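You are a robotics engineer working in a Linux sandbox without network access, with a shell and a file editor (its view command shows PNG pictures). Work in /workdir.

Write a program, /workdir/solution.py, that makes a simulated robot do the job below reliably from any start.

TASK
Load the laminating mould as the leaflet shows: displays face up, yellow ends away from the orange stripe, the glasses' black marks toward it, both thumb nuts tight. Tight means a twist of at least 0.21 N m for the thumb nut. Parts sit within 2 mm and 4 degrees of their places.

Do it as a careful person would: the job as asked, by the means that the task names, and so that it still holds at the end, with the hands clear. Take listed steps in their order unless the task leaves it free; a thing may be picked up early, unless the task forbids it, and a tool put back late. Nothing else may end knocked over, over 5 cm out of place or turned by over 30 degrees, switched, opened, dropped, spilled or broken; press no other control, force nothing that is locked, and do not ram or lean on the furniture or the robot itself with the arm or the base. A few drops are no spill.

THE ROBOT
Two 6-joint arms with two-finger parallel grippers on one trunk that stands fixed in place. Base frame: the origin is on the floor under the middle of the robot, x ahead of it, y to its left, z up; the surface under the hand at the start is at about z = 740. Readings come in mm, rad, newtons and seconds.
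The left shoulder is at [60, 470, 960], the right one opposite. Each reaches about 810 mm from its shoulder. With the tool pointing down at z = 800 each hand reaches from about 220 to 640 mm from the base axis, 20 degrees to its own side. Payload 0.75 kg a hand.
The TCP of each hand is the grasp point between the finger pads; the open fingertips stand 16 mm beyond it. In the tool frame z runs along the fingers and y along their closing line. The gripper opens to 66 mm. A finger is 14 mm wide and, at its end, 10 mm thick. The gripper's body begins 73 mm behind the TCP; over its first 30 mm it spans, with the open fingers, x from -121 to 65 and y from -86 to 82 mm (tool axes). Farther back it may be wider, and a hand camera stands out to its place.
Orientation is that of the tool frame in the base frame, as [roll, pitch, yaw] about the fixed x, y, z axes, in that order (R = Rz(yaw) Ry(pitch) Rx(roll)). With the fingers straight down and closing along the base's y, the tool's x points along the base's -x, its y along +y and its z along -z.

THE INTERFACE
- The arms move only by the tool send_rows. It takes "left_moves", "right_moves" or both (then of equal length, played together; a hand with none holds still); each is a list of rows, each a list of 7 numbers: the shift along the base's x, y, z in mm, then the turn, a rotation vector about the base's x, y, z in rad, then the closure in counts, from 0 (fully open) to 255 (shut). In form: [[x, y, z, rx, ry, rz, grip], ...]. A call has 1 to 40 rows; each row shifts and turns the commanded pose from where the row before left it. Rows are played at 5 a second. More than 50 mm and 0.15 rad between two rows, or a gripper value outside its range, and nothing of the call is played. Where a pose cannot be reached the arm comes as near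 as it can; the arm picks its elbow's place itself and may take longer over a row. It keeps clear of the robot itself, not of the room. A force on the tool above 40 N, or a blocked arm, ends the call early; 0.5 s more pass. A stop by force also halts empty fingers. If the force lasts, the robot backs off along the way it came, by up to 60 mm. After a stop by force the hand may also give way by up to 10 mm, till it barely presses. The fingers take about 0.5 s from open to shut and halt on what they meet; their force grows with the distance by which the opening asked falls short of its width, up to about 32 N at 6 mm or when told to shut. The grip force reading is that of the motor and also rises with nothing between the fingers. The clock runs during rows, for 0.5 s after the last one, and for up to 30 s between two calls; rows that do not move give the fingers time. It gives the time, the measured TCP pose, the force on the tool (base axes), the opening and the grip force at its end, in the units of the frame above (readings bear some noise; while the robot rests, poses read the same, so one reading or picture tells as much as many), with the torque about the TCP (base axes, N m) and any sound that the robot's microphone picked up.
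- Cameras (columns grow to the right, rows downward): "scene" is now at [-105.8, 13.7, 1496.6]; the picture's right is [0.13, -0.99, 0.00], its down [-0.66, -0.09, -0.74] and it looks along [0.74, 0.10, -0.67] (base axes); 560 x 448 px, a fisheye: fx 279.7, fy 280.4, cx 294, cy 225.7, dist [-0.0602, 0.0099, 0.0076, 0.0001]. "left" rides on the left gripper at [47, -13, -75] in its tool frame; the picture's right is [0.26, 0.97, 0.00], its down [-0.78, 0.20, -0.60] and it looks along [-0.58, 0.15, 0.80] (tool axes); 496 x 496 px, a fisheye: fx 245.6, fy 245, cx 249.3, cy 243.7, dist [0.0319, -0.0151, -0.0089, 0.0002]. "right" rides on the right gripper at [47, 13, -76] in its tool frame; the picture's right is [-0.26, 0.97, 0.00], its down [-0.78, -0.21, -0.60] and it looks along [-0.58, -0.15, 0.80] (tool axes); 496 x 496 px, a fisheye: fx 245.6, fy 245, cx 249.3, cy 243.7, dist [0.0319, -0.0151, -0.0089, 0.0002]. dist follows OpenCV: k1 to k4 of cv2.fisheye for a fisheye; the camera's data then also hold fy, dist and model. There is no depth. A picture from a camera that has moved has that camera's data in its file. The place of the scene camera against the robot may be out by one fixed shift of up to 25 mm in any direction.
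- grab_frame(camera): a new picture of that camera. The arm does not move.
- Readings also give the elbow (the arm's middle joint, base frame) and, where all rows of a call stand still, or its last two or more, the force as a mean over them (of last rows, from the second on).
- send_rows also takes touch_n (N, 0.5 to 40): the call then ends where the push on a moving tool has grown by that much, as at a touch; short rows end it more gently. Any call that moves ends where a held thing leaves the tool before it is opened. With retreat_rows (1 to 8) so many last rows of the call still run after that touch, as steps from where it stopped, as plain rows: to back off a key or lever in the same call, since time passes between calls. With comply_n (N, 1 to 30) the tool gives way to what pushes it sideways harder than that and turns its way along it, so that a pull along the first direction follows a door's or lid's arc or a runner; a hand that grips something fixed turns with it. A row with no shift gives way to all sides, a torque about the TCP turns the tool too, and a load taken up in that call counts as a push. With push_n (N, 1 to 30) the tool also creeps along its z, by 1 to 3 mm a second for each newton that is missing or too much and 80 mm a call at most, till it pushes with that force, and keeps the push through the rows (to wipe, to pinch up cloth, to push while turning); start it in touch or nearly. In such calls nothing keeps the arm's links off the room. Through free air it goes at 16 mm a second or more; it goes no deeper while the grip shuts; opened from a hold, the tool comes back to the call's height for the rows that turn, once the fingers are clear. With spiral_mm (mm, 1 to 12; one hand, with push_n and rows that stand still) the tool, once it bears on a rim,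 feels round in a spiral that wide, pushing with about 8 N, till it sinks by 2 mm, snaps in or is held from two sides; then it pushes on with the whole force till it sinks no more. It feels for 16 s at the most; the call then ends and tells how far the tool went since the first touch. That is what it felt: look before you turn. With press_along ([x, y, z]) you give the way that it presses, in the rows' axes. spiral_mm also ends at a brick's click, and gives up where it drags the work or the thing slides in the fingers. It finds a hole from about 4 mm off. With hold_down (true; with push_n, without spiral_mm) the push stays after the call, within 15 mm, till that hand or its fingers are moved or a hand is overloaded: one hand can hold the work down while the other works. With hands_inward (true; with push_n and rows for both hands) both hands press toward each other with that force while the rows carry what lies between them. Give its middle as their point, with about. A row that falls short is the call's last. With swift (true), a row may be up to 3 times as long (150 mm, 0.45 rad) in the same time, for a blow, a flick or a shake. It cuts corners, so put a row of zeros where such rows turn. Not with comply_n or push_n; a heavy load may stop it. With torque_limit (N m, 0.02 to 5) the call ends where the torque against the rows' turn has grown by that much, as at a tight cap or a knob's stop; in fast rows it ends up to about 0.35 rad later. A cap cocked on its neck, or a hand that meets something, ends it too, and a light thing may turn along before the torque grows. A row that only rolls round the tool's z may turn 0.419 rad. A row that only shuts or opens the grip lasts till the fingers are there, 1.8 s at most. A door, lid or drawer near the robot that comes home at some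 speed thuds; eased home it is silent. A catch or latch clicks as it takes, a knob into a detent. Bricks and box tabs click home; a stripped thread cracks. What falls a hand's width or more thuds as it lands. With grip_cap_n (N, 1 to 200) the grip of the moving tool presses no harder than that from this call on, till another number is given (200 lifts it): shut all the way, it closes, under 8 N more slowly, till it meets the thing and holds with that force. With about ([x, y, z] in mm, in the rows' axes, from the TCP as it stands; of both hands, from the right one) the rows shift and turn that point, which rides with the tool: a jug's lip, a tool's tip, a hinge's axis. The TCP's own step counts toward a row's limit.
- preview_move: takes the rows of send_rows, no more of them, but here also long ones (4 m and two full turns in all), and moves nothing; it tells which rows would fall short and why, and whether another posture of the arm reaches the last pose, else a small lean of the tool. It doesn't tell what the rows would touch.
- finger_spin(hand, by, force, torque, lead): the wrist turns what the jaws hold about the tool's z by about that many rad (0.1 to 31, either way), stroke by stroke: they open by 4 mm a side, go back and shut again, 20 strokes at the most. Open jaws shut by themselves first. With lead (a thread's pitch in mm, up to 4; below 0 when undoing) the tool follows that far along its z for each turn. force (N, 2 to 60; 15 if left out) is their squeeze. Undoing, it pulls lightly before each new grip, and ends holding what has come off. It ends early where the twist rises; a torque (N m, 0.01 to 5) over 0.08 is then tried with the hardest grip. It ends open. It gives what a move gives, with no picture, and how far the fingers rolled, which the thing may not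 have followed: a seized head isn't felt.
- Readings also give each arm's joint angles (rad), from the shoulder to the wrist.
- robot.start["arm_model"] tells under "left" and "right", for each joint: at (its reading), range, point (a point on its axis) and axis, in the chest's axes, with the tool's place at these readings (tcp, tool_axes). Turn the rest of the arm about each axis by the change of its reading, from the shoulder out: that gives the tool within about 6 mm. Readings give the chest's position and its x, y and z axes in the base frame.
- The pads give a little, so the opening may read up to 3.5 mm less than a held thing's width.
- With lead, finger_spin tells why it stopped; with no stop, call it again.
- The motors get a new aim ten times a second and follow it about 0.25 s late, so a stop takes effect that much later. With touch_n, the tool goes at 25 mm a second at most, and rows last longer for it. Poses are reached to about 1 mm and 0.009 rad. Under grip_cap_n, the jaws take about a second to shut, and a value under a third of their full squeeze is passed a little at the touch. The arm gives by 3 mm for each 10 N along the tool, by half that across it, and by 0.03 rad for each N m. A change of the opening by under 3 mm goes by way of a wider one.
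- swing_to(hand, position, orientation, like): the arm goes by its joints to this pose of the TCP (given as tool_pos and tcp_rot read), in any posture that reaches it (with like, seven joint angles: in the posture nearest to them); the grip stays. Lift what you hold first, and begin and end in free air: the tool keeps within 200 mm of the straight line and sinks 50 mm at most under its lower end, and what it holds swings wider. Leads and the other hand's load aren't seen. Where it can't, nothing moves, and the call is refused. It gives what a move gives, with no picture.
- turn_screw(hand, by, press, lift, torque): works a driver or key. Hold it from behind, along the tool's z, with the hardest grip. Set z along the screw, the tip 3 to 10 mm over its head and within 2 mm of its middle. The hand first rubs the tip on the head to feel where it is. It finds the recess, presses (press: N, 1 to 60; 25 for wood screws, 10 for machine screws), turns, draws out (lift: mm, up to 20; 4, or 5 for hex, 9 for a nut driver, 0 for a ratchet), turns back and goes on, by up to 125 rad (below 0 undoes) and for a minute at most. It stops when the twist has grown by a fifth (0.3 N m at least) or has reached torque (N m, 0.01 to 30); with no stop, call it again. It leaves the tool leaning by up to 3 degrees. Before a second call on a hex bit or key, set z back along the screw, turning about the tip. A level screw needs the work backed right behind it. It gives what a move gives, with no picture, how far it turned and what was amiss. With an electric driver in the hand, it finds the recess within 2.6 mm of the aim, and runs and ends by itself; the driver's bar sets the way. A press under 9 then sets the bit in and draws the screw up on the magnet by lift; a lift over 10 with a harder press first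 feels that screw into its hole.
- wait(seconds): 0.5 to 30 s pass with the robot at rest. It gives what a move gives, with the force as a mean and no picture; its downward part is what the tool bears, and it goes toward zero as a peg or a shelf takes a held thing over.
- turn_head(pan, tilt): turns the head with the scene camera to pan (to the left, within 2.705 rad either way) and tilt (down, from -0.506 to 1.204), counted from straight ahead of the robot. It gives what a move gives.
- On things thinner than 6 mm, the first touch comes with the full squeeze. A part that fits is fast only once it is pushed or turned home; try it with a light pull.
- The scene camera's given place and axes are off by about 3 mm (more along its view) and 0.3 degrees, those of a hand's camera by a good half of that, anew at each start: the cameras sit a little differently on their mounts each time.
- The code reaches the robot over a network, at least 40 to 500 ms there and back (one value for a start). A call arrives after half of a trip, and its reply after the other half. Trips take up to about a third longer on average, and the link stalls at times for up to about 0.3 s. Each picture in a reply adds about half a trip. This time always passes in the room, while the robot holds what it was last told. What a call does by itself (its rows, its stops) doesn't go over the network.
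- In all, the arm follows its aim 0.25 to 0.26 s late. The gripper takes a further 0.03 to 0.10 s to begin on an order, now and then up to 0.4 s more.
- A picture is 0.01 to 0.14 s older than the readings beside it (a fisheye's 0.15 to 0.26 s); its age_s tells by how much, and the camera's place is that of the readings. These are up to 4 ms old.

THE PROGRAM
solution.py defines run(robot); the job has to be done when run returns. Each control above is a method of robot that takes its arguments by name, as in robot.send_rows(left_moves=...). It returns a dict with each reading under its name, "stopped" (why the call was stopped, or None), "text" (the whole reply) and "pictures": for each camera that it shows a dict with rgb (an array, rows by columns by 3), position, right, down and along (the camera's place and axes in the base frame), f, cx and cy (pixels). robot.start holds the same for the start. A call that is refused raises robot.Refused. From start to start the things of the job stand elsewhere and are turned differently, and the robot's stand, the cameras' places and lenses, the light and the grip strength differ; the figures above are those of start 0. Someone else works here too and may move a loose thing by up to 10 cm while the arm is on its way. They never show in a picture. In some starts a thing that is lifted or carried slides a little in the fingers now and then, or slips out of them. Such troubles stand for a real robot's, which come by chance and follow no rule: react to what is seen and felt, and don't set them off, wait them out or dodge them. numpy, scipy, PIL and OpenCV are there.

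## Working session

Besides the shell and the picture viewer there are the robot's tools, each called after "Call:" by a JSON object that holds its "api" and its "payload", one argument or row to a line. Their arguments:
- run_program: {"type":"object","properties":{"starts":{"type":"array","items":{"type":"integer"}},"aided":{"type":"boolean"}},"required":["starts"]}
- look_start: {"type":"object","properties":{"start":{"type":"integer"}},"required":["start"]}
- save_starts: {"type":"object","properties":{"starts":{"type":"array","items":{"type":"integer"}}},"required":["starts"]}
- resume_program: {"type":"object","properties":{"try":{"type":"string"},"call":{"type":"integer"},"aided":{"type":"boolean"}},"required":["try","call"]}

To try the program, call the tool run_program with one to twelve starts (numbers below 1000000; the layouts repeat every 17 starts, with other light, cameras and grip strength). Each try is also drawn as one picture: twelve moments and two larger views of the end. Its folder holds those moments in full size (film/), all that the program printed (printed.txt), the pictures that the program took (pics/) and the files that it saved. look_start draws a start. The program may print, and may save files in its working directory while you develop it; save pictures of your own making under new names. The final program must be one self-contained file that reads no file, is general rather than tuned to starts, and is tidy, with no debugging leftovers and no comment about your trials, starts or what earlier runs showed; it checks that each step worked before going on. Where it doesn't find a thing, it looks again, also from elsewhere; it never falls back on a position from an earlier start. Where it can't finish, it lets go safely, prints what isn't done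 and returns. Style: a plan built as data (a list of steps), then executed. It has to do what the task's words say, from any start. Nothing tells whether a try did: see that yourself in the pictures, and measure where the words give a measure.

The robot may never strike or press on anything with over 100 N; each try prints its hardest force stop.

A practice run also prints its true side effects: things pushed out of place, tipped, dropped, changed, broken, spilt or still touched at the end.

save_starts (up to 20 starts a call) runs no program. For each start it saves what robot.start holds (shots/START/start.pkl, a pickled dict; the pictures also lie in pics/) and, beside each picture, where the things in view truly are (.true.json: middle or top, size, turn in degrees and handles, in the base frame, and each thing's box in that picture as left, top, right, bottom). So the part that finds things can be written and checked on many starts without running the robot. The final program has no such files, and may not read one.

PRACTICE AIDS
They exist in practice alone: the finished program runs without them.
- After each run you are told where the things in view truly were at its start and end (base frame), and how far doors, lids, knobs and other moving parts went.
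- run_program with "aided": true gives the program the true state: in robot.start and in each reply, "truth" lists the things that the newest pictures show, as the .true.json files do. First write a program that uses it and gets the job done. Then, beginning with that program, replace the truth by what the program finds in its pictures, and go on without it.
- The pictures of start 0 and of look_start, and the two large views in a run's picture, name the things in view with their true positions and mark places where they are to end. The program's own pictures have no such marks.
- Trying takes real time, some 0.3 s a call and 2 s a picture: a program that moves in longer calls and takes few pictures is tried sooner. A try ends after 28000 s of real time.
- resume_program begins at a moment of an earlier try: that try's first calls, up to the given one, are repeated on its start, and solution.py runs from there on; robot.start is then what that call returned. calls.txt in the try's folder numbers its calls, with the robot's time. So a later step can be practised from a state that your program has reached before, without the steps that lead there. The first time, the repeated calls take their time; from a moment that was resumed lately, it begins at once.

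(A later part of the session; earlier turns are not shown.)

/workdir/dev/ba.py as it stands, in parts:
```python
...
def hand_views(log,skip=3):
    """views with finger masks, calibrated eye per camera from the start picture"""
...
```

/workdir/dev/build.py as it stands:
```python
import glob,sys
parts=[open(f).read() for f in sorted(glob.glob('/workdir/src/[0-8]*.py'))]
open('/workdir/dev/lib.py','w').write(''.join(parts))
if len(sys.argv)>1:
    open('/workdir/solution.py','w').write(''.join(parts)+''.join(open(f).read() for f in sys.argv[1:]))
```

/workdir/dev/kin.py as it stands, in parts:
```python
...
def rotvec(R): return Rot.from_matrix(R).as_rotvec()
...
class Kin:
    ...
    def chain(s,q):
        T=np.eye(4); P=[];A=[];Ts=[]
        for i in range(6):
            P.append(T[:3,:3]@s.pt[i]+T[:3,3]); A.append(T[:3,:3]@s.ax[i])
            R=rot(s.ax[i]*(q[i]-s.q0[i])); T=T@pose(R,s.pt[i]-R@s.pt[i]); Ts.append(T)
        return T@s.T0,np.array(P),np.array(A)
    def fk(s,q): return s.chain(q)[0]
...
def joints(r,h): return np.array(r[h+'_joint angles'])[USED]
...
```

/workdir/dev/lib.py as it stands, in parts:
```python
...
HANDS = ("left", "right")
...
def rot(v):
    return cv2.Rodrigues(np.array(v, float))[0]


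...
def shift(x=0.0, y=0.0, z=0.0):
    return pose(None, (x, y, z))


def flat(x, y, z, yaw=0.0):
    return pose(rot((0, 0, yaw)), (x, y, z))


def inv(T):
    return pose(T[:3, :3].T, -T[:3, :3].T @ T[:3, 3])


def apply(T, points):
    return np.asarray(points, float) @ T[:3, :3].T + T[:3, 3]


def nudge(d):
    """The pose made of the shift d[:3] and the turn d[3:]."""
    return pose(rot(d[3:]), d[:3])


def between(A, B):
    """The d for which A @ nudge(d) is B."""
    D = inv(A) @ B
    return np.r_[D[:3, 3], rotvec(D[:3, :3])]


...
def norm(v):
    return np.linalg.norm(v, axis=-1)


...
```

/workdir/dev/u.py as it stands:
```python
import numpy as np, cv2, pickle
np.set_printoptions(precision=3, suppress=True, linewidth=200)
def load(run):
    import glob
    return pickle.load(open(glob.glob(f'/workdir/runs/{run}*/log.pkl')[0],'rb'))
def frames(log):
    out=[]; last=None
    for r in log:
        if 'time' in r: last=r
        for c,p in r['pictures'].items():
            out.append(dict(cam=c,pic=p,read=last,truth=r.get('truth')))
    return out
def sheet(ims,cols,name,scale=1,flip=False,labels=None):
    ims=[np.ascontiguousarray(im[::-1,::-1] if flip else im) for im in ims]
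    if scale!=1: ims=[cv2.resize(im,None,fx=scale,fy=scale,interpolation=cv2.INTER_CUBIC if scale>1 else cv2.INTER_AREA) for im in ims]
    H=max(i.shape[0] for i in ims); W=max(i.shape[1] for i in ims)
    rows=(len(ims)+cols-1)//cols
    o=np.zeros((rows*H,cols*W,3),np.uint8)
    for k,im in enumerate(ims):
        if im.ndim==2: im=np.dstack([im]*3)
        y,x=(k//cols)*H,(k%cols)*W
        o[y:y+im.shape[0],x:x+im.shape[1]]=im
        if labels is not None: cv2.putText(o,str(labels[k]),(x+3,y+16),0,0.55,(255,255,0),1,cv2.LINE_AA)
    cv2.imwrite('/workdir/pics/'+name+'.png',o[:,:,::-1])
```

View /workdir/pics/lay0.png

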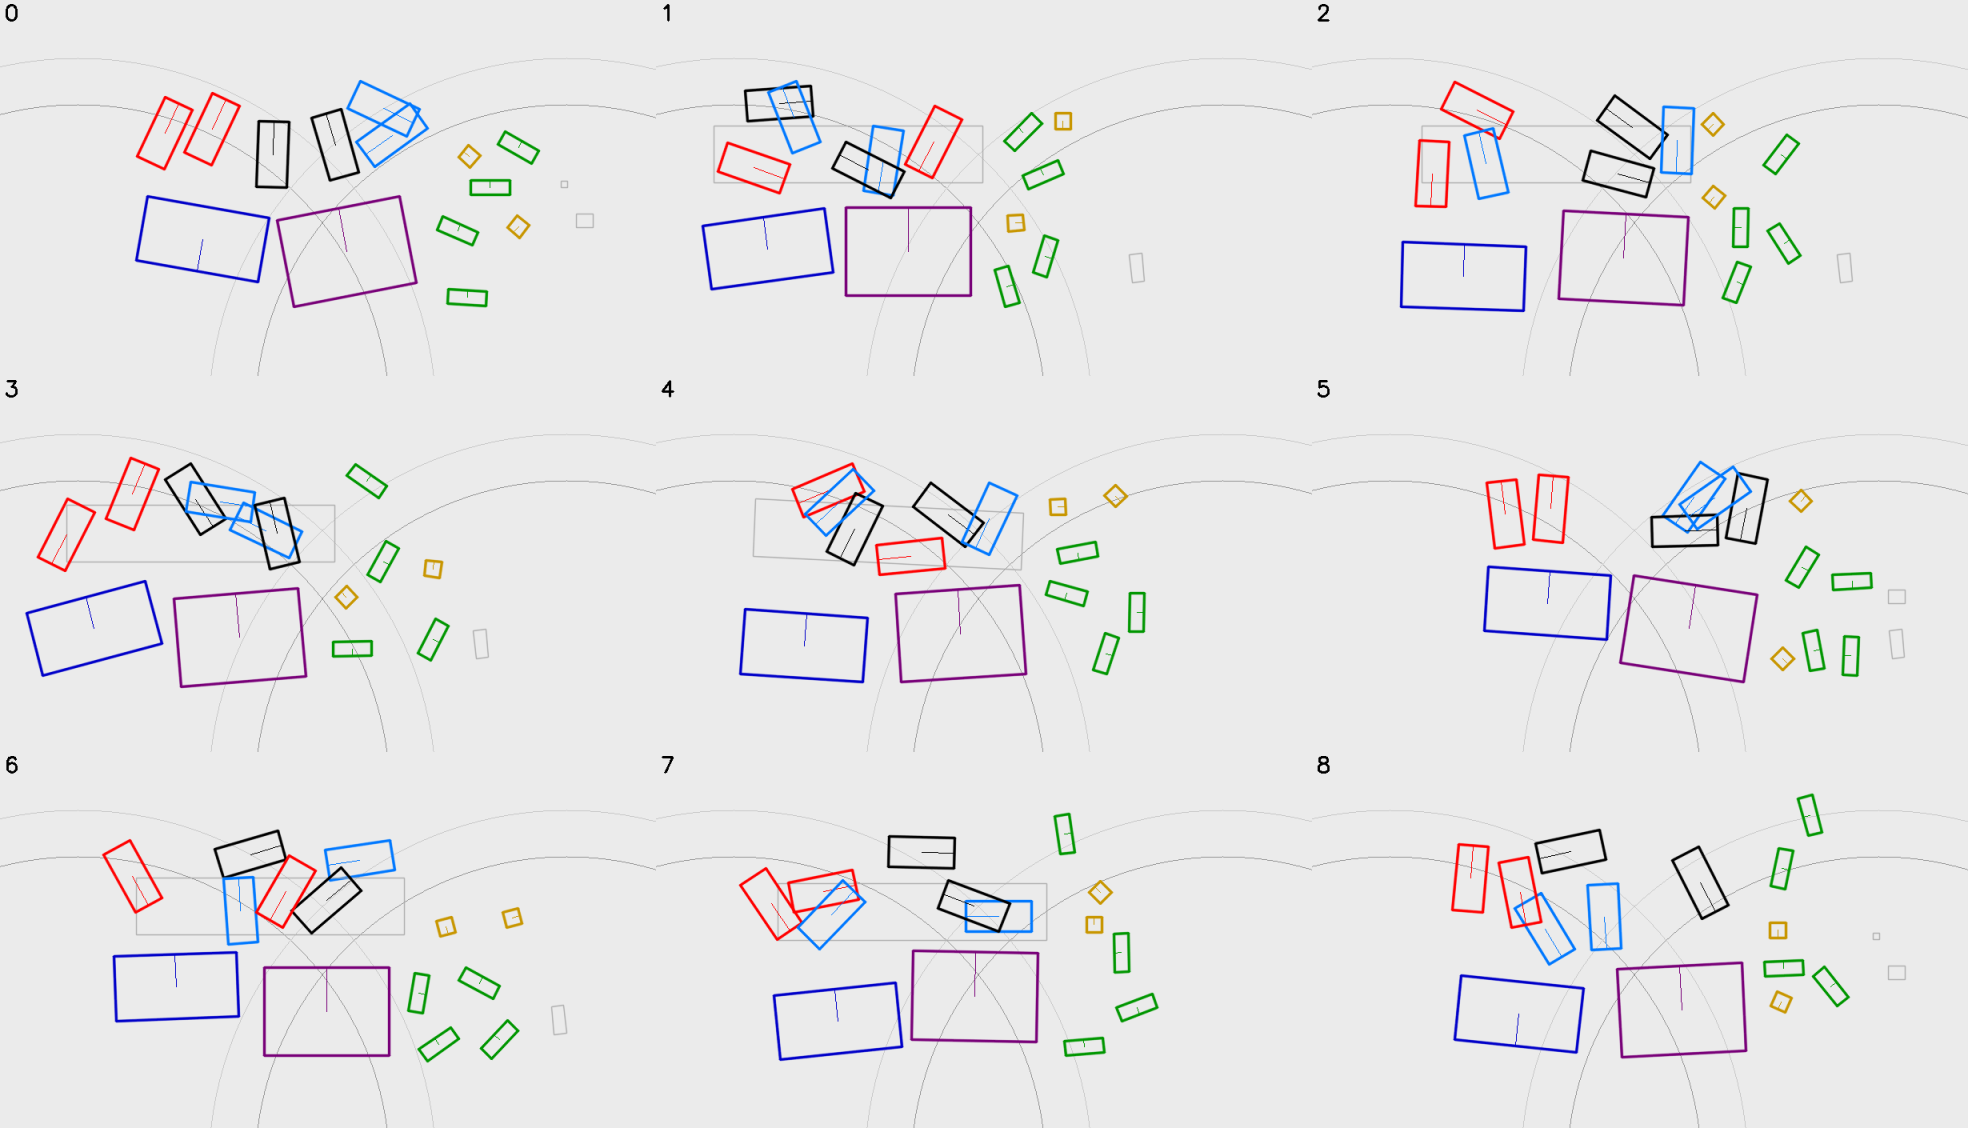

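View /workdir/pics/lay1.png

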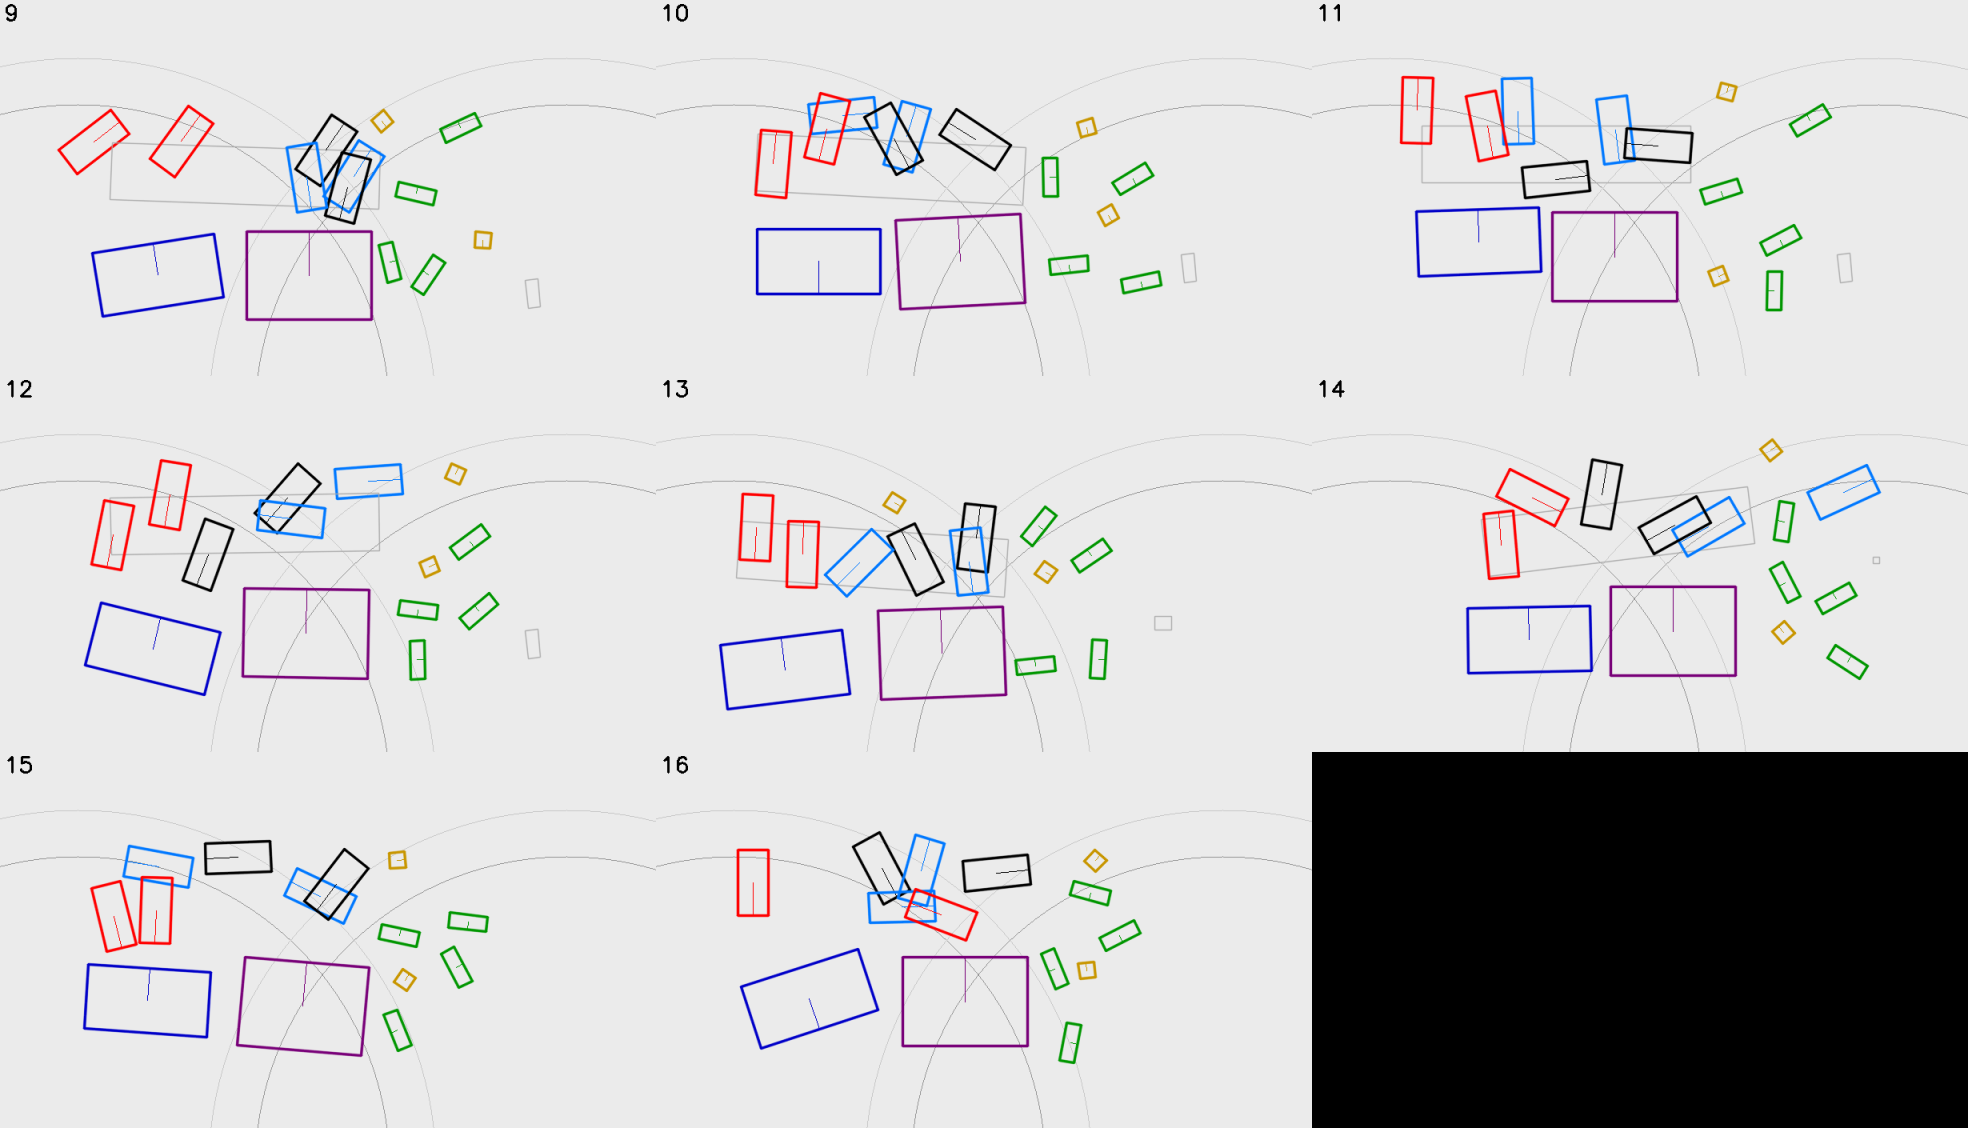

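```bash
cd /workdir/dev && cat > t4.py <<'E'
from ba import *
from kin import Kin, joints
from scipy.optimize import least_squares
L4=load('004'); L5=load('005')
V=hand_views(L4,9); V5=hand_views(L5)
for i in (0,7,9,18,19,20,25,30): V.append(V5[i])
Ts,par=pickle.load(open('t1.pkl','rb'))
print(L4[0]['arm_model']['left'])
W=flat(376,135,740,-np.pi/2)
K=Kin(L4[0],'left')
D=[]
for v,T in zip(V,Ts):
    if v.cam!='left': continue
    r=v.fr['read']; q=joints(r,'left'); Tt=W@inv(T)@inv(v.eye); Tr=rtool(r,'left')
    print(q, 'dp',Tt[:3,3]-Tr[:3,3],'dr tool',np.degrees(between(Tr,Tt)[3:]),'base',np.degrees(rotvec(Tt[:3,:3]@Tr[:3,:3].T)), 'fk',K.fk(q)[:3,3]-Tr[:3,3])
    D.append((q,Tr,T,v.eye))
pickle.dump((D,L4[0]['arm_model'],{k:L4[0][k] for k in ('arm_model','chest axes','chest position')}),open('t4.pkl','wb'))
E
python t4.py
```

```text
{'at': [0.42028, 0.14486, 0.0, 1.56521, -0.00035, 1.45159, 0.41923], 'range': [[-3.05433, 3.05433], [-1.81514, 1.22173], [0.0, 0.0], [0.03491, 3.10669], [-3.05433, 3.05433], [-1.8326, 2.19911], [-3.05433, 3.05433]], 'point': [[60.0, 470.0, -48.0], [60.0, 470.0, 0.0], [60.0, 470.0, 0.0], [153.4, 428.3, 288.3], [334.2, 347.5, 260.5], [424.6, 307.1, 246.6], [422.7, 308.0, 141.9]], 'axis': [[0.0, 0.0, -1.0], [0.408, 0.913, 0.0], [0.0, 0.0, 0.0], [0.408, 0.913, 0.0], [-0.9041, 0.404, 0.1389], [0.408, 0.913, 0.0004], [0.0183, -0.0086, 0.9998]], 'slides': [False, False, False, False, False, False, False], 'tcp': [421.0, 308.8, 46.9], 'tool_axes': [[-0.9998, 0.0002, 0.0175], [0.0004, 1.0, 0.0086], [-0.0175, 0.0086, -0.9998]]}
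[0.576 0.616 1.274 0.26  1.676 0.56 ] dp [ 0.327 -1.617 -6.845] dr tool [-2.22  -1.883  2.049] base [ 1.005 -1.846 -2.873] fk [-1.162 -1.476 -0.62 ]
[0.578 0.682 1.318 0.26  1.555 0.534] dp [ 0.81  -0.541 -6.499] dr tool [-2.343 -1.736  2.301] base [ 1.033 -1.708 -3.133] fk [-0.778 -0.975 -0.443]
[0.7   0.435 1.709 0.    1.007 0.695] dp [ 1.642 -4.069 -2.404] dr tool [-1.315 -1.896  3.742] base [ 1.288 -1.881 -3.759] fk [-0.996 -1.563 -0.471]
[ 0.7    0.433  1.71   0.014  1.016 -0.103] dp [ 0.484 -4.026 -2.635] dr tool [-2.126 -0.501  3.77 ] base [ 1.055 -1.86  -3.796] fk [-1.32  -1.367  0.077]
[ 0.7    0.433  1.707  0.023  1.028 -0.887] dp [ 0.287 -3.541 -3.012] dr tool [-1.841  1.279  3.657] base [ 1.154 -1.848 -3.694] fk [-1.246 -0.622 -0.401]
[ 0.698  0.435  1.689  0.019  1.054 -1.613] dp [ 0.848 -4.275 -2.77 ] dr tool [-0.252  1.868  3.535] base [ 1.086 -1.402 -3.592] fk [ 0.196 -1.337  0.253]
[ 0.698  0.442  1.677  0.007  1.068 -2.403] dp [-0.513 -1.996 -2.18 ] dr tool [1.42  1.611 3.626] base [ 1.345 -1.464 -3.716] fk [-0.636  0.336  0.113]
[ 0.698  0.442  1.695  0.021  1.028 -0.895] dp [ 0.589 -5.22  -2.547] dr tool [-1.656  1.301  3.742] base [ 1.177 -1.679 -3.773] fk [-0.944 -1.83  -0.594]
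[ 0.698  0.435  1.71  -0.005  1.014  0.7  ] dp [ 1.477 -3.645 -2.091] dr tool [-1.221 -1.934  3.814] base [ 1.187 -1.882 -3.851] fk [-0.845 -1.123  0.101]
[ 0.707  0.435  1.71  -0.019  1.018  1.511] dp [ 1.067 -2.538 -2.074] dr tool [ 0.436 -2.451  3.707] base [ 1.428 -1.934 -3.763] fk [-0.981 -0.322 -0.459]
[ 0.709  0.435  1.689 -0.023  1.049  2.285] dp [ 2.172 -2.469 -2.655] dr tool [ 2.056 -1.796  3.751] base [ 1.742 -1.928 -3.843] fk [ 0.981 -0.879 -0.568]
[ 0.709  0.435  1.7   -0.019  1.014  1.22 ] dp [ 0.269 -2.64  -2.988] dr tool [-0.223 -2.48   3.657] base [ 1.41  -2.007 -3.682] fk [-1.885 -0.367 -1.373]
[ 0.688  0.314  2.028 -0.005  0.805  0.691] dp [ 1.264 -3.207 -3.478] dr tool [-0.789 -2.172  4.163] base [ 0.788 -2.151 -4.173] fk [-1.399 -1.222 -0.784]
[ 0.86   0.475  1.738 -0.009  0.929  0.867] dp [-0.303 -3.564 -2.593] dr tool [-0.865 -2.182  3.883] base [ 0.894 -2.165 -3.886] fk [-1.284 -0.439 -0.175]
[ 0.731  0.663  1.4   -0.007  1.084  0.731] dp [-0.114 -3.304 -2.3  ] dr tool [-1.298 -2.18   3.548] base [ 1.298 -2.157 -3.562] fk [-1.156  0.257 -0.238]
[ 0.555  0.508  1.702 -0.003  0.944  0.557] dp [ 1.127 -3.709 -1.856] dr tool [-1.236 -1.969  4.016] base [ 1.207 -1.928 -4.044] fk [-0.917 -1.228  0.35 ]
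[ 0.503  0.319  1.974 -0.002  0.855  0.499] dp [ 0.598 -1.54  -2.004] dr tool [-1.443 -1.845  3.737] base [ 1.411 -1.829 -3.757] fk [-1.632 -0.203 -0.949]
[ 0.852  0.66   1.367 -0.007  1.121  0.853] dp [-0.369 -3.13  -3.583] dr tool [-1.077 -2.304  3.488] base [ 1.077 -2.276 -3.507] fk [-0.981  0.494 -0.837]
[ 1.052  0.305  2.215 -0.918  0.564  1.824] dp [ -0.77  -10.046  -1.105] dr tool [ 1.439 -1.302  4.445] base [ 0.884 -1.233 -4.607] fk [ 0.99  -1.468 -0.763]
[ 0.709  0.34   1.66  -0.007  1.145  0.707] dp [ 0.953 -4.701 -2.612] dr tool [-1.228 -2.112  3.536] base [ 1.228 -2.093 -3.547] fk [-1.022 -2.754 -0.422]
[0.73  0.675 1.358 0.194 1.339 0.661] dp [ 0.615 -1.601 -5.699] dr tool [-1.825 -2.131  2.963] base [ 0.886 -2.101 -3.384] fk [-0.968 -1.355 -0.214]
[0.161 0.367 1.847 0.072 1.316 0.129] dp [ 5.327 -2.36   4.024] dr tool [-4.989 -0.811  2.523] base [ 3.65  -0.833 -4.231] fk [-0.904 -0.959 -0.444]
[ 0.183  0.237  2.173  0.031  0.754 -1.412] dp [ 1.965 -3.02  -0.373] dr tool [-0.644  1.922  4.17 ] base [ 1.815 -0.72  -4.205] fk [-1.208 -0.666 -0.524]
```

```bash
cd /workdir/dev && cat > t5.py <<'E'
from u import *
from lib import *
from kin import Kin
from scipy.optimize import least_squares
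D,_,st=pickle.load(open('t4.pkl','rb'))
K=Kin(st,'left'); D=D[:-2]
def grav(q):
    T,P,A=K.chain(q)
    pts=[(1,(P[1]+P[2])/2,0.8),(2,(P[2]+P[4])/2,0.7),(5,P[4]+(T[:3,3]-P[4])*0.45,0.7),(5,apply(T,[40,0,-85]),0.1)]
    return np.array([sum(np.cross(p-P[j],[0,0,-9.81*m])@A[j] for l,p,m in pts if l>=j)/1000 for j in range(6)])
def run(use):
    names=['off']*6+['sag']*6+['tool']*6+['W']*6+['base']*6
    sd=np.r_[[0.04]*6,[0.01]*6,[3]*3,[0.04]*3,[0.3]*3,[0.001,0.001,0.005],[3]*3,[0.03]*3]
    sd=np.where([n in use for n in names],sd,1e-9)
    def res(z,full=False):
        x=z*sd; out=[]
        for q,Tr,T,eye in D:
            Tt=flat(376,135,740,-np.pi/2)@nudge(x[18:24])@inv(T)@inv(eye)
            Tm=shift(60,470,960)@nudge(x[24:30])@shift(-60,-470,-960)@K.fk(q+x[:6]+x[6:12]*grav(q))@nudge(x[12:18])
            out.append(np.r_[Tt[:3,3]-Tm[:3,3],np.degrees(rotvec(Tt[:3,:3]@Tm[:3,:3].T))])
        out=np.array(out)
        return out if full else np.r_[(out/[0.7,0.7,0.7,.2,.2,.2]).ravel(),z]
    s=least_squares(res,np.zeros(30)); x=s.x*sd
    print(use,'rms',res(s.x,True).std(0)); 
    for n in use: print('   ',n,x[np.array(names)==n]*(1000 if n in('off','sag') else 1))
    return res(s.x,True)
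print(grav(D[2][0]))
run(['off','W']); run(['off','sag','W']); run(['off','tool','W']); r=run(['off','sag','tool','W']); print(r); run(['off','sag','tool','W','base']); run(['tool','base','W'])
E
python t5.py
```

```text
[ 0.     6.17   2.806 -0.021 -0.037  0.   ]
['off', 'W'] rms [0.654 0.492 0.453 0.162 0.214 0.094]
    off [ 18.596   6.414  -2.034 -44.194 -15.497 -22.984]
    W [ 0.082  0.085  0.121 -0.001  0.    -0.   ]
['off', 'sag', 'W'] rms [0.593 0.511 0.437 0.159 0.21  0.093]
    off [ 18.404   3.733  -5.338 -43.656 -15.355 -23.642]
    sag [-0.     0.377  1.323  6.678  3.803  0.012]
    W [ 0.033  0.041  0.143 -0.001  0.    -0.001]
['off', 'tool', 'W'] rms [0.33  0.312 0.431 0.103 0.123 0.093]
    off [ 19.308   6.536  -1.351 -43.381 -14.219 -11.318]
    tool [-0.881  0.178 -0.126  0.001 -0.005  0.011]
    W [ 0.063  0.067  0.052 -0.001  0.    -0.   ]
['off', 'sag', 'tool', 'W'] rms [0.338 0.308 0.44  0.103 0.112 0.092]
    off [ 19.152   5.187  -2.064 -43.179 -14.859 -11.547]
    sag [-0.     0.227  0.375  0.123 -3.617  0.014]
    tool [-0.887  0.162 -0.259  0.001 -0.005  0.012]
    W [ 0.037  0.044  0.068 -0.001 -0.    -0.001]
[[ 0.032  0.045 -0.28  -0.173  0.012 -0.061]
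 [ 0.475  0.318 -0.174 -0.003  0.222 -0.001]
 [ 0.532 -0.092  0.312  0.082  0.066 -0.025]
 [-0.106  0.276 -0.341  0.087  0.072  0.017]
 [ 0.199  0.244 -0.143  0.085 -0.162  0.052]
 [-0.164  0.041 -0.536 -0.012  0.063 -0.043]
 [-0.405  0.103  0.137 -0.036 -0.014 -0.111]
 [ 0.238 -0.176  0.516  0.036 -0.024 -0.027]
 [ 0.149 -0.134  0.037 -0.038  0.089 -0.064]
 [ 0.155 -0.345  0.515 -0.046 -0.013  0.013]
 [-0.159  0.07   0.058  0.154 -0.034  0.049]
 [ 0.149 -0.132  0.5    0.026  0.012  0.067]
 [ 0.415  0.302 -0.943 -0.272 -0.309  0.031]
 [-0.398 -0.29  -0.211 -0.025 -0.027  0.025]
 [-0.273 -0.606  0.63   0.036 -0.1   -0.035]
 [-0.057 -0.039  0.074 -0.076 -0.176 -0.124]
 [-0.451  0.535  0.755  0.19  -0.018  0.35 ]
 [-0.428 -0.615  0.002  0.034  0.034 -0.012]
 [ 0.211 -0.074 -0.592  0.046 -0.072  0.024]
 [-0.724  0.24  -0.076 -0.103  0.081 -0.066]
 [ 0.369  0.528 -0.61   0.087  0.123  0.014]]
['off', 'sag', 'tool', 'W', 'base'] rms [0.309 0.308 0.412 0.1   0.104 0.091]
    off [ 11.725  -1.289  -3.43  -41.188 -12.153 -12.374]
    sag [ 0.     0.425  0.094 -0.801 -5.226  0.01 ]
    tool [-0.908  0.134 -1.022  0.001 -0.005  0.012]
    W [ 0.001  0.006  0.019 -0.     0.    -0.   ]
    base [-0.602  0.061 -1.853  0.005  0.001 -0.007]
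['tool', 'base', 'W'] rms [1.131 2.314 1.571 0.446 0.228 0.329]
    tool [-0.991 -0.101 -3.512  0.002 -0.005  0.04 ]
    base [ 2.658  1.509 -9.231  0.022 -0.029 -0.019]
    W [ 0.015 -0.027  0.092 -0.     0.     0.004]
```

```bash
cd /workdir/dev
python -c "
from ba import *
V=hand_views(load('005'))
sheet([V[i].rgb for i in (12,13,14,16)],2,'a',1.8,True)"
```

```text
(no output)
```

View /workdir/pics/a.png

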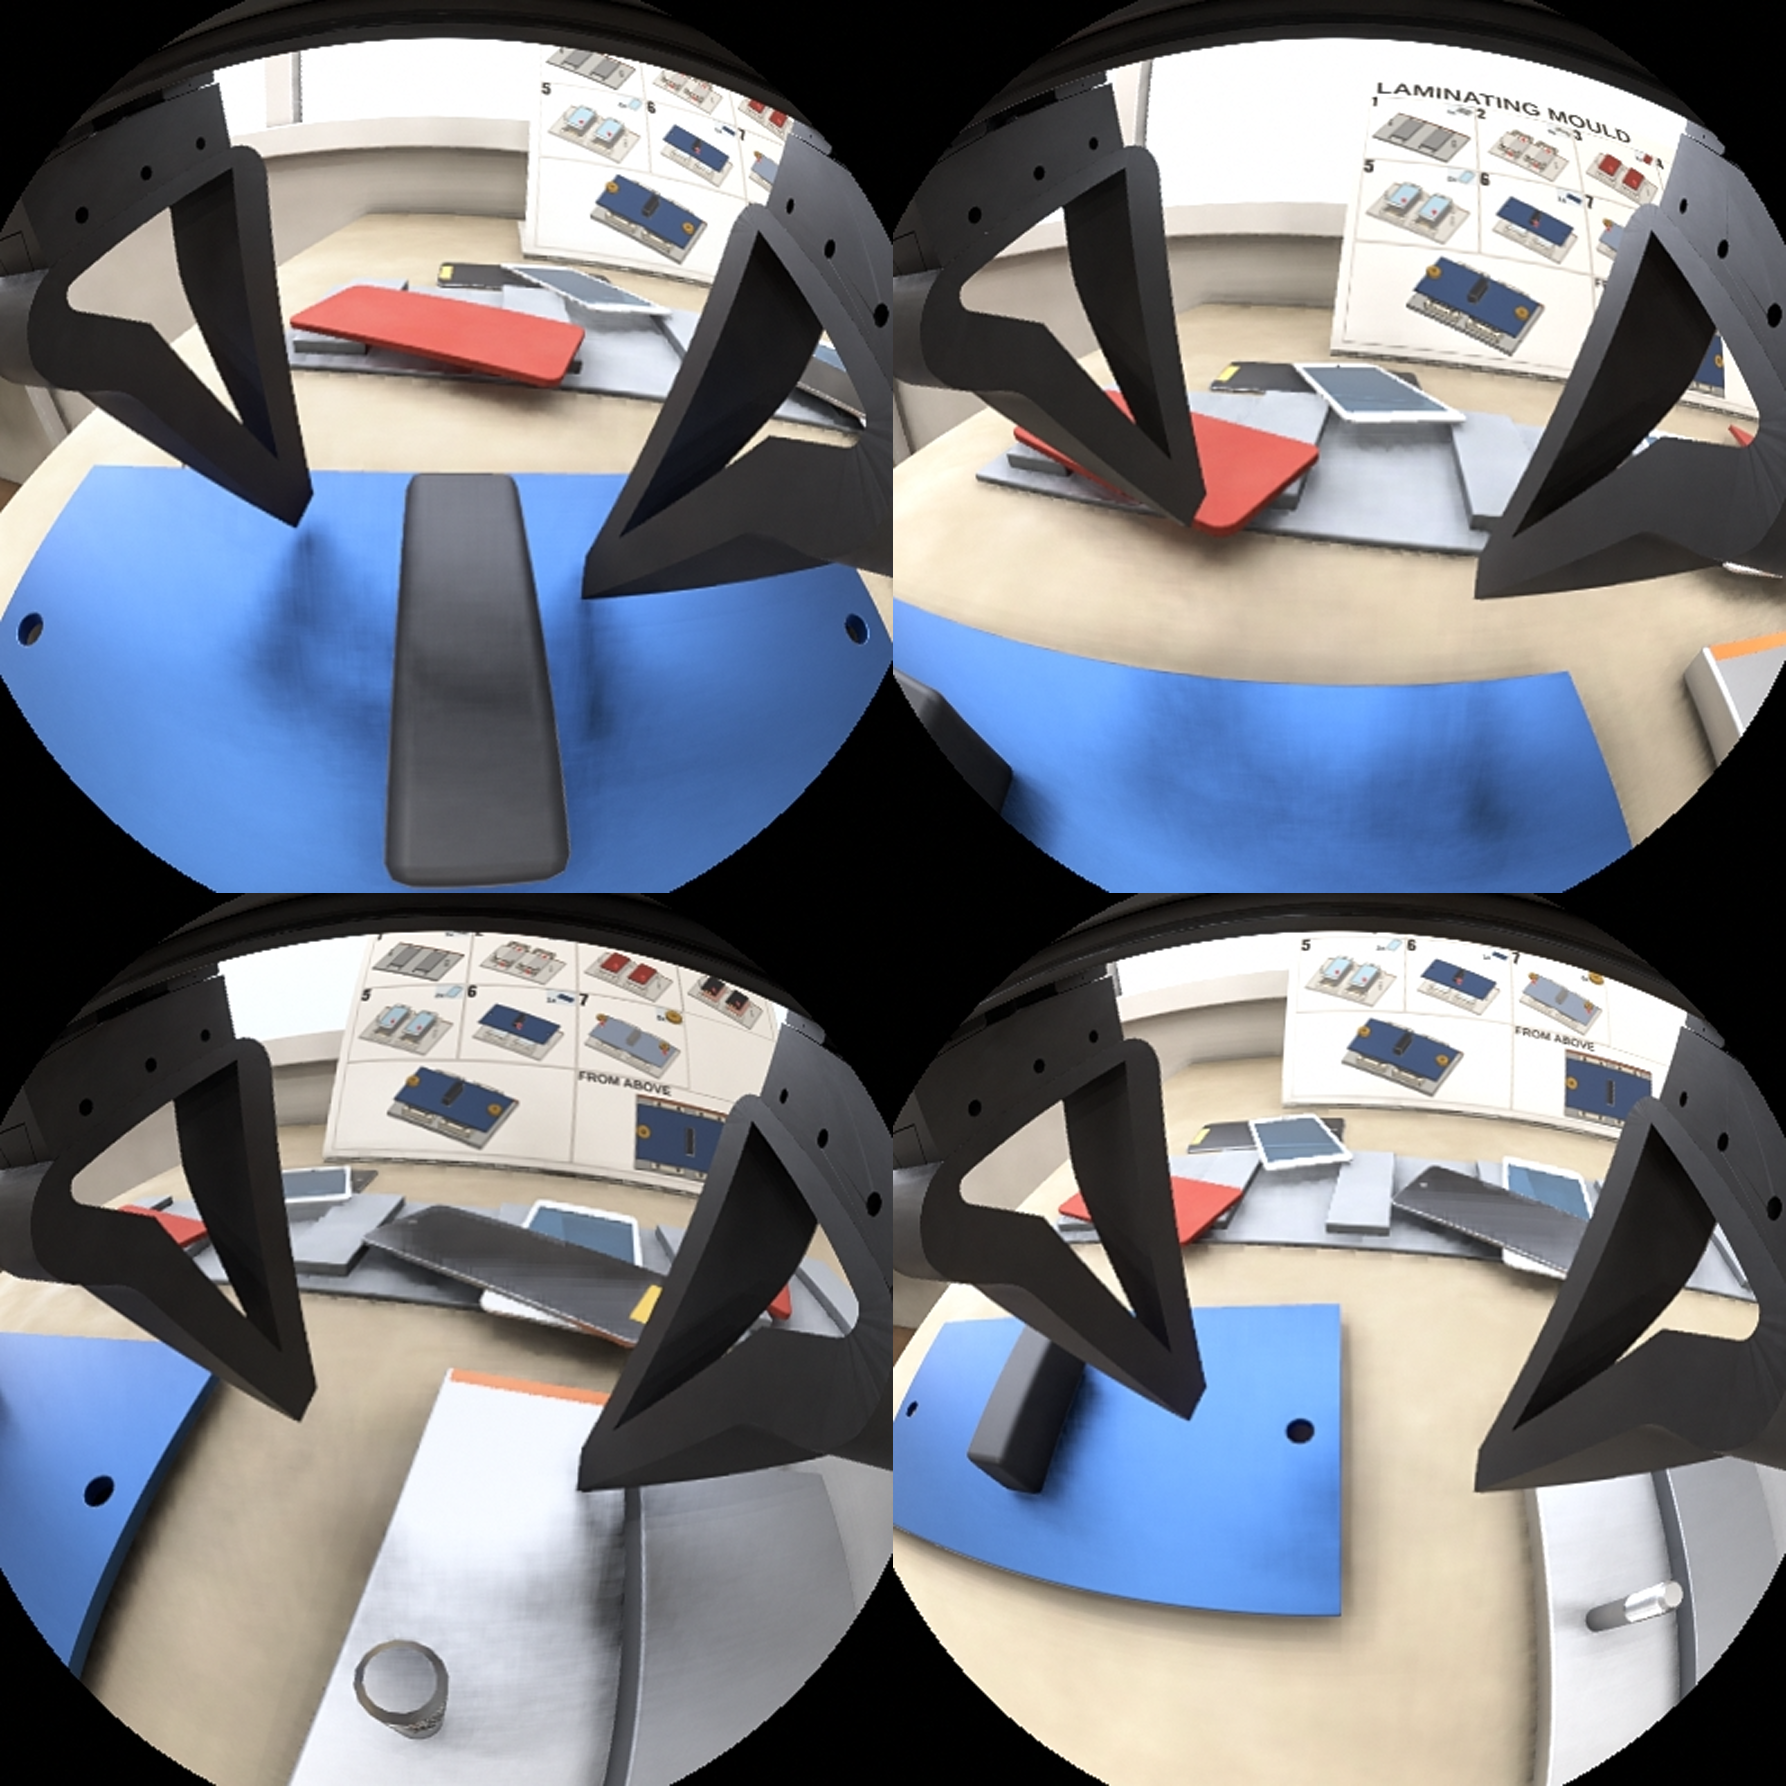

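```bash
cd /workdir && cat > src/40_linkage.py <<'E'

# ---------------------------------------------------------------- the arms' geometry

def turns(axis, angles):
    """Rotation matrices about one base axis, for an array of angles."""
    i, j = (axis + 1) % 3, (axis + 2) % 3
    R = np.zeros(np.shape(angles) + (3, 3))
    R[..., axis, axis] = 1
    R[..., i, i] = R[..., j, j] = np.cos(angles)
    R[..., j, i] = np.sin(angles)
    R[..., i, j] = -R[..., j, i]
    return R


def poses(R, p):
    T = np.zeros(np.shape(R)[:-2] + (4, 4))
    T[..., :3, :3], T[..., :3, 3], T[..., 3, 3] = R, p, 1
    return T


class Linkage:
    """Waist, shoulder, elbow and a wrist whose three axes meet. Works on arrays of postures."""

    def __init__(self, model, chest):
        self.used = [i for i, (low, high) in enumerate(model["range"]) if high > low]
        self.low, self.high = np.array(model["range"])[self.used].T
        _, shoulder, elbow, _, wrist, _ = np.array(model["point"])[self.used]
        self.shoulder = shoulder + chest
        self.upper, self.fore, self.hand = norm(elbow - shoulder), norm(wrist - elbow), norm(model["tcp"] - wrist)
        heading = rot((0, 0, model["at"][self.used[0]])) @ (elbow - shoulder)
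        self.crook = np.arctan2(heading[0], heading[2]) - model["at"][self.used[1]]

    def chain(self, q):
        """The tool's pose, and a point on each joint's axis with that axis."""
        q = np.moveaxis(q, -1, 0)
        waist = turns(2, -q[0])
        fore = waist @ turns(1, q[1] + q[2])
        rolled = fore @ turns(2, -q[3])
        R = rolled @ turns(1, q[4]) @ turns(2, -q[5])
        elbow = self.shoulder + self.upper * (waist @ turns(1, q[1] + self.crook))[..., 2]
        wrist = elbow + self.fore * fore[..., 2]
        shoulder = np.broadcast_to(self.shoulder, wrist.shape)
        points = np.stack([shoulder, shoulder, elbow, wrist, wrist, wrist], -2)
        axes = np.stack([-waist[..., 2], waist[..., 1], waist[..., 1], -fore[..., 2], rolled[..., 1], -R[..., 2]], -2)
        return poses(R, wrist + self.hand * R[..., 2]), points, axes

    def tool(self, q):
        return self.chain(q)[0]

    def jacobian(self, q):
        """How the tool is nudged, in its own frame, by each joint."""
        T, points, axes = self.chain(q)
        return np.r_[T[:3, :3].T @ np.cross(axes, T[:3, 3] - points).T, T[:3, :3].T @ axes.T]

    def weight(self, q):
        """Roughly the torque (N m) of the arm's own weight on each joint."""
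        T, points, axes = self.chain(q)
        shoulder, elbow, wrist = points[..., 1, :], points[..., 2, :], points[..., 3, :]
        masses = ((2, (shoulder + elbow) / 2, 0.8), (3, (elbow + wrist) / 2, 0.7), (6, wrist + 90 * T[..., :3, 2], 0.8))
        torque = np.zeros(np.shape(q))
        for joints, centre, kg in masses:
            moment = np.cross(centre[..., None, :] - points, [0, 0, -0.00981 * kg])
            torque[..., :joints] += (moment * axes).sum(-1)[..., :joints]
        return torque

    def solve(self, T):
        """Joint angles for tool poses, with the elbow up and the wrist bent down."""
        d = T[..., :3, 3] - self.hand * T[..., :3, 2] - self.shoulder
        span = norm(d)
        bend = np.arccos(np.clip((span ** 2 - self.upper ** 2 - self.fore ** 2) / (2 * self.upper * self.fore), -1, 1))
        lift = np.arctan2(self.fore * np.sin(bend), self.upper + self.fore * np.cos(bend))
        upper = np.arctan2(norm(d[..., :2]), d[..., 2]) - lift
        waist = -np.arctan2(d[..., 1], d[..., 0])
        W = np.swapaxes(turns(2, -waist) @ turns(1, upper + bend), -1, -2) @ T[..., :3, :3]
        return np.stack([waist, upper - self.crook, bend + self.crook, -np.arctan2(W[..., 1, 2], W[..., 0, 2]),
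                         np.arccos(np.clip(W[..., 2, 2], -1, 1)), -np.arctan2(W[..., 2, 1], -W[..., 2, 0])], -1)

    def room(self, q):
        """How far (rad) a posture stays from the joints' ends, the straight elbow and the straight wrist."""
        low = np.maximum(self.low + 0.03, [-2, -2, self.crook + 0.15, -2.2, 0.2, -4])
        high = np.minimum(self.high - [0.03, 0.012, 0.3, 0.03, 0.05, 0.03], [2, 4, 4, 2.2, 4, 4])
        return np.minimum(q - low, high - q).min(-1)
E
cd dev && python build.py && cat > t6.py <<'E'
from u import *
from lib import *
from kin import tool, joints
L=load('005'); st=L[0]
print(st['chest position'], [ (k,v) for k,v in st.items() if k not in ('pictures','arm_model','truth','text')])
for h in HANDS:
    K=Linkage(st['arm_model'][h],np.array([0,0,960.])); print(K.upper,K.fore,K.hand,K.crook)
    R=[r for r in L if 'time' in r]
    q=np.array([joints(r,h) for r in R]); T=K.tool(q); E=np.array([np.r_[tool(r,h)[:3,3]-t[:3,3],np.degrees(between(t,tool(r,h))[3:])] for r,t in zip(R,T)])
    print(h,E.mean(0),E.std(0),abs(K.solve(T)-q).max(0))
    last=None
    for r in R:
        if 'cmd' in r and r['cmd'][0]==h and r.get('tag')!='fric':
            q=joints(r,h); c=K.solve(r['cmd'][1])
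            if last is not None: print(np.round((c-q)*1000).astype(int),np.sign(np.round((q-last)/0.004)).astype(int),K.weight(q)[[1,2,4]], 'OUT' if 'reach' in r['text'] else '')
            last=q
E
python t6.py
```

```text
[-0.9, -0.9, 959.5] [('stopped', None), ('time', 0.0), ('left_tool_pos', [419.7, 307.6, 1007.1]), ('left_tcp_rot', [3.134, -0.018, -3.14]), ('left_ft_force', [0.0, 0.6, 0.0]), ('left_moment', [-0.02, 0.0, 0.01]), ('left_finger_gap', 66.0), ('left_grip_force', 0.1), ('left_joint angles', [0.421, 0.145, 0.0, 1.566, 0.0, 1.452, 0.419]), ('left_elbow', [153.7, 427.8, 1247.5]), ('right_tool_pos', [277.7, -83.3, 1079.7]), ('right_tcp_rot', [-3.124, -0.009, -3.136]), ('right_ft_force', [0.3, 0.6, 0.4]), ('right_moment', [-0.02, 0.02, 0.02]), ('right_finger_gap', 66.0), ('right_grip_force', 0.0), ('right_joint angles', [1.059, 0.326, 0.0, 1.065, 0.002, 1.772, 1.052]), ('right_elbow', [135.6, -335.7, 1224.4]), ('chest position', [-0.9, -0.9, 959.5]), ('chest axes', [[1.0, 0.0, 0.0], [0.0, 1.0, 0.0], [0.0, 0.0, 1.0]]), ('head pan, tilt', [0.246, 0.642])]
305.9074042909063 299.96294771187996 199.73968058450478 0.19607616598057248
left [ 0.75  -0.156  0.15   0.003 -0.071 -0.087] [0.487 0.303 0.334 0.046 0.05  0.088] [0. 0. 0. 0. 0. 0.]
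[ -6  15 -18   8   6  -6] [-1  1 -1  1  1 -1] [ 7.235  2.873 -0.164] 
[ -6  11 -14   8   3  -6] [ 0  1 -1  0  1  0] [ 7.248  2.871 -0.166] 
[ -4   9 -13   8   1  -5] [-1  1  0  0  1  0] [ 7.252  2.868 -0.168] 
[ -4   9 -13   8   1  -3] [ 0  0  0  0  0 -1] [ 7.252  2.868 -0.168] 
[-4  8 -9  8 -2 -3] [ 0  0 -1  0  1  0] [ 7.26   2.872 -0.168] 
[-4  8 -9  8  6 -1] [ 0  0  0  0 -1 -1] [ 7.265  2.878 -0.163] 
[-2  8 -9  8  6 -1] [-1  0  0  0  0  0] [ 7.265  2.878 -0.163] 
[  5 -16   4   9  -4   5] [ 1 -1  1 -1 -1  1] [ 6.614  3.141 -0.012] 
[ 1 11  1 -7 -5  3] [-1 -1  1  1  1 -1] [ 5.485  2.441 -0.268] 
[ 15  10   1  -7 -14  20] [ 1 -1  1 -1 -1  1] [ 4.633  2.241 -0.002] 
[ 17  10   8 -31 -40  42] [-1  0 -1  1  1 -1] [ 4.638  2.245 -0.016] 
[ 14  16   3 -29 -25  35] [ 1  1  1  1 -1  1] [4.615 2.212 0.11 ] 
[   3   31    9 -243   -1  245] [-1 -1  1 -1 -1  1] [ 3.031  1.609 -0.04 ] 
[ -153   141  -602  1239   738 -1368] [ 1 -1  0  1  0 -1] [3.013 1.602 0.004] OUT
[ -95  413 -966  132  973 -147] [-1  1 -1  1  1 -1] [4.895 1.895 0.152] 
[ -140   433 -1055   618   988  -665] [ 1  1 -1 -1 -1  1] [5.547 2.211 0.181] 
[ -192   462 -1027   402   892  -455] [ 1  1 -1  1  1  1] [6.227 2.416 0.085] 
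[ -42  348 -884 -707  907  613] [-1 -1  1  1 -1 -1] [5.913 2.301 0.159] 
[-224  495 -985  150  877 -196] [-1 -1  1 -1  1  1] [5.174 2.381 0.004] 
[-648  628 -559  374  188 -704] [ 1 -1  1 -1  1  1] [-0.022  3.532  0.161] 
305.87379750478794 300.05094567423043 199.7445618784151 -0.6182816202062296
right [173.936 398.462 -16.966  -0.846  -0.048  -4.405] [ 28.011 146.043  51.874   8.746   0.09   38.36 ] [0. 0. 0. 0. 0. 0.]
[-1674   832  -850   -10    11 -1672] [ 1  1 -1  0 -1  1] [ 2.154  2.929 -0.005] 
[-1674   837  -842   -10    14 -1672] [ 0  1  1  0 -1  0] [2.503 2.687 0.007] 
[-1674   830  -842   -21     3   -61] [ 0  1  0  1  1 -1] [ 2.515  2.66  -0.006] 
[-1672   816  -821   -21   -26  1476] [-1  1 -1  0  1 -1] [ 2.594  2.659 -0.022] 
[-1672   810  -811    -5   -37  3121] [ 0  1 -1 -1  1 -1] [ 2.632  2.662 -0.026] 
[-1455   820  -841  -539    16 -1240] [-1  1 -1  1  1  1] [ 3.644  2.664 -0.227] 
[-1676   809  -839     5    17 -3279] [ 1 -1  1 -1 -1  1] [ 2.594  2.619 -0.009] 
[-1678   809  -837    23     0 -4831] [ 1  0 -1 -1  1  1] [ 2.588  2.612 -0.019] 
[-2145   812  -835  1686    16 -3539] [ 1 -1  1 -1 -1 -1] [ 1.623  2.233 -0.069] 
[-1172   818  -818 -1786   -35  3473] [-1 -1  1  1 -1 -1] [ 1.327  2.192 -0.076] 
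[-1635   835  -859    -7    17 -1633] [ 1  1 -1 -1  1  1] [ 4.225  3.161 -0.005] 
[-1635   836  -851    -7    20 -1633] [ 0  1  1  0 -1  0] [4.442 3.083 0.003] 
[-1453   854  -907  -534    42 -1460] [-1  1 -1  1  1 -1] [ 6.155  3.118 -0.213] 
[-2097   805  -836  1772    15 -3446] [ 1 -1  1 -1 -1  1] [ 3.16   2.559 -0.07 ] 
[-1730   830  -846    -5    11 -1726] [-1  1 -1  1  1 -1] [ 3.854  3.015 -0.004] 
[-2140   816  -830    16    -8  -155] [ 1  1 -1 -1  1 -1] [4.846 3.481 0.124] 
[-2140   817  -817    16   -16  -157] [ 0  1  1  0 -1  0] [4.987 3.435 0.13 ] 
[-2140   817  -822     9   -11  -153] [ 0  0  1  1 -1 -1] [4.984 3.431 0.13 ] 
[-2140   817  -824    14   -11  -153] [ 0  0  1 -1  0  0] [4.981 3.429 0.128] 
[-2140   817  -829    14    -4  -153] [ 0  0  1  0 -1  0] [4.978 3.426 0.13 ] 
[-2140   817  -834    14    -1  -153] [ 0  0  1  0 -1  0] [4.973 3.421 0.128] 
[-2140   817  -834    14    -4  -153] [0 0 0 0 1 0] [4.971 3.419 0.126] 
[-2140   816  -832    14    -8  -153] [ 0  0 -1  0  1  0] [4.975 3.417 0.124] 
[-1504   805  -815    -7     1 -1488] [-1 -1  1  1 -1  1] [ 0.936  2.988 -0.006] 
```

```bash
cd /workdir/dev && python -c "
from u import *
print(load('005')[0]['arm_model']['right'])"; grep -n "OUT\|reach" ../runs/005_start1/printed.txt | head -5; cat ../runs/005_start1/calls.txt | sed -n 1,12p
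```

```text
{'at': [1.05976, 0.32655, 0.0, 1.0643, 0.00122, 1.77186, 1.05313], 'range': [[-3.05433, 3.05433], [-1.81514, 1.22173], [0.0, 0.0], [0.03491, 3.10669], [-3.05433, 3.05433], [-1.8326, 2.19911], [-3.05433, 3.05433]], 'point': [[60.0, -470.0, -48.1], [60.0, -470.0, 0.0], [60.0, -470.0, 0.0], [134.6, -336.9, 265.1], [230.9, -165.2, 300.8], [279.0, -79.4, 318.7], [277.8, -81.3, 214.0]], 'axis': [[0.0, 0.0, 1.0], [-0.8723, 0.489, 0.0], [0.0, 0.0, 0.0], [-0.8723, 0.489, 0.0], [0.4811, 0.8582, 0.1789], [-0.8724, 0.4888, 0.0013], [-0.0114, -0.0178, -0.9998]], 'slides': [False, False, False, False, False, False, False], 'tcp': [276.8, -83.0, 119.0], 'tool_axes': [[-0.9999, -0.006, 0.0107], [-0.0062, 0.9998, -0.0177], [-0.0106, -0.0178, -0.9998]]}
1:left hand would fall short: row 1 (row 1: joint 2 at its end (1 is at the shoulder); short by 84.0 mm and 0.0 rad; no clear posture reaches the last pose from here; it does with the tool turned by [0.0, -0.524, 0.0] rad about the base axes)
1 0.1 s preview_move
2 2.9 s send_rows
3 5.3 s send_rows
4 7.5 s send_rows
5 7.7 s grab_frame
6 9.8 s send_rows
7 9.9 s grab_frame
8 11.9 s send_rows
9 12.1 s grab_frame
10 14.1 s send_rows
11 14.2 s grab_frame
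12 16.7 s send_rows
```

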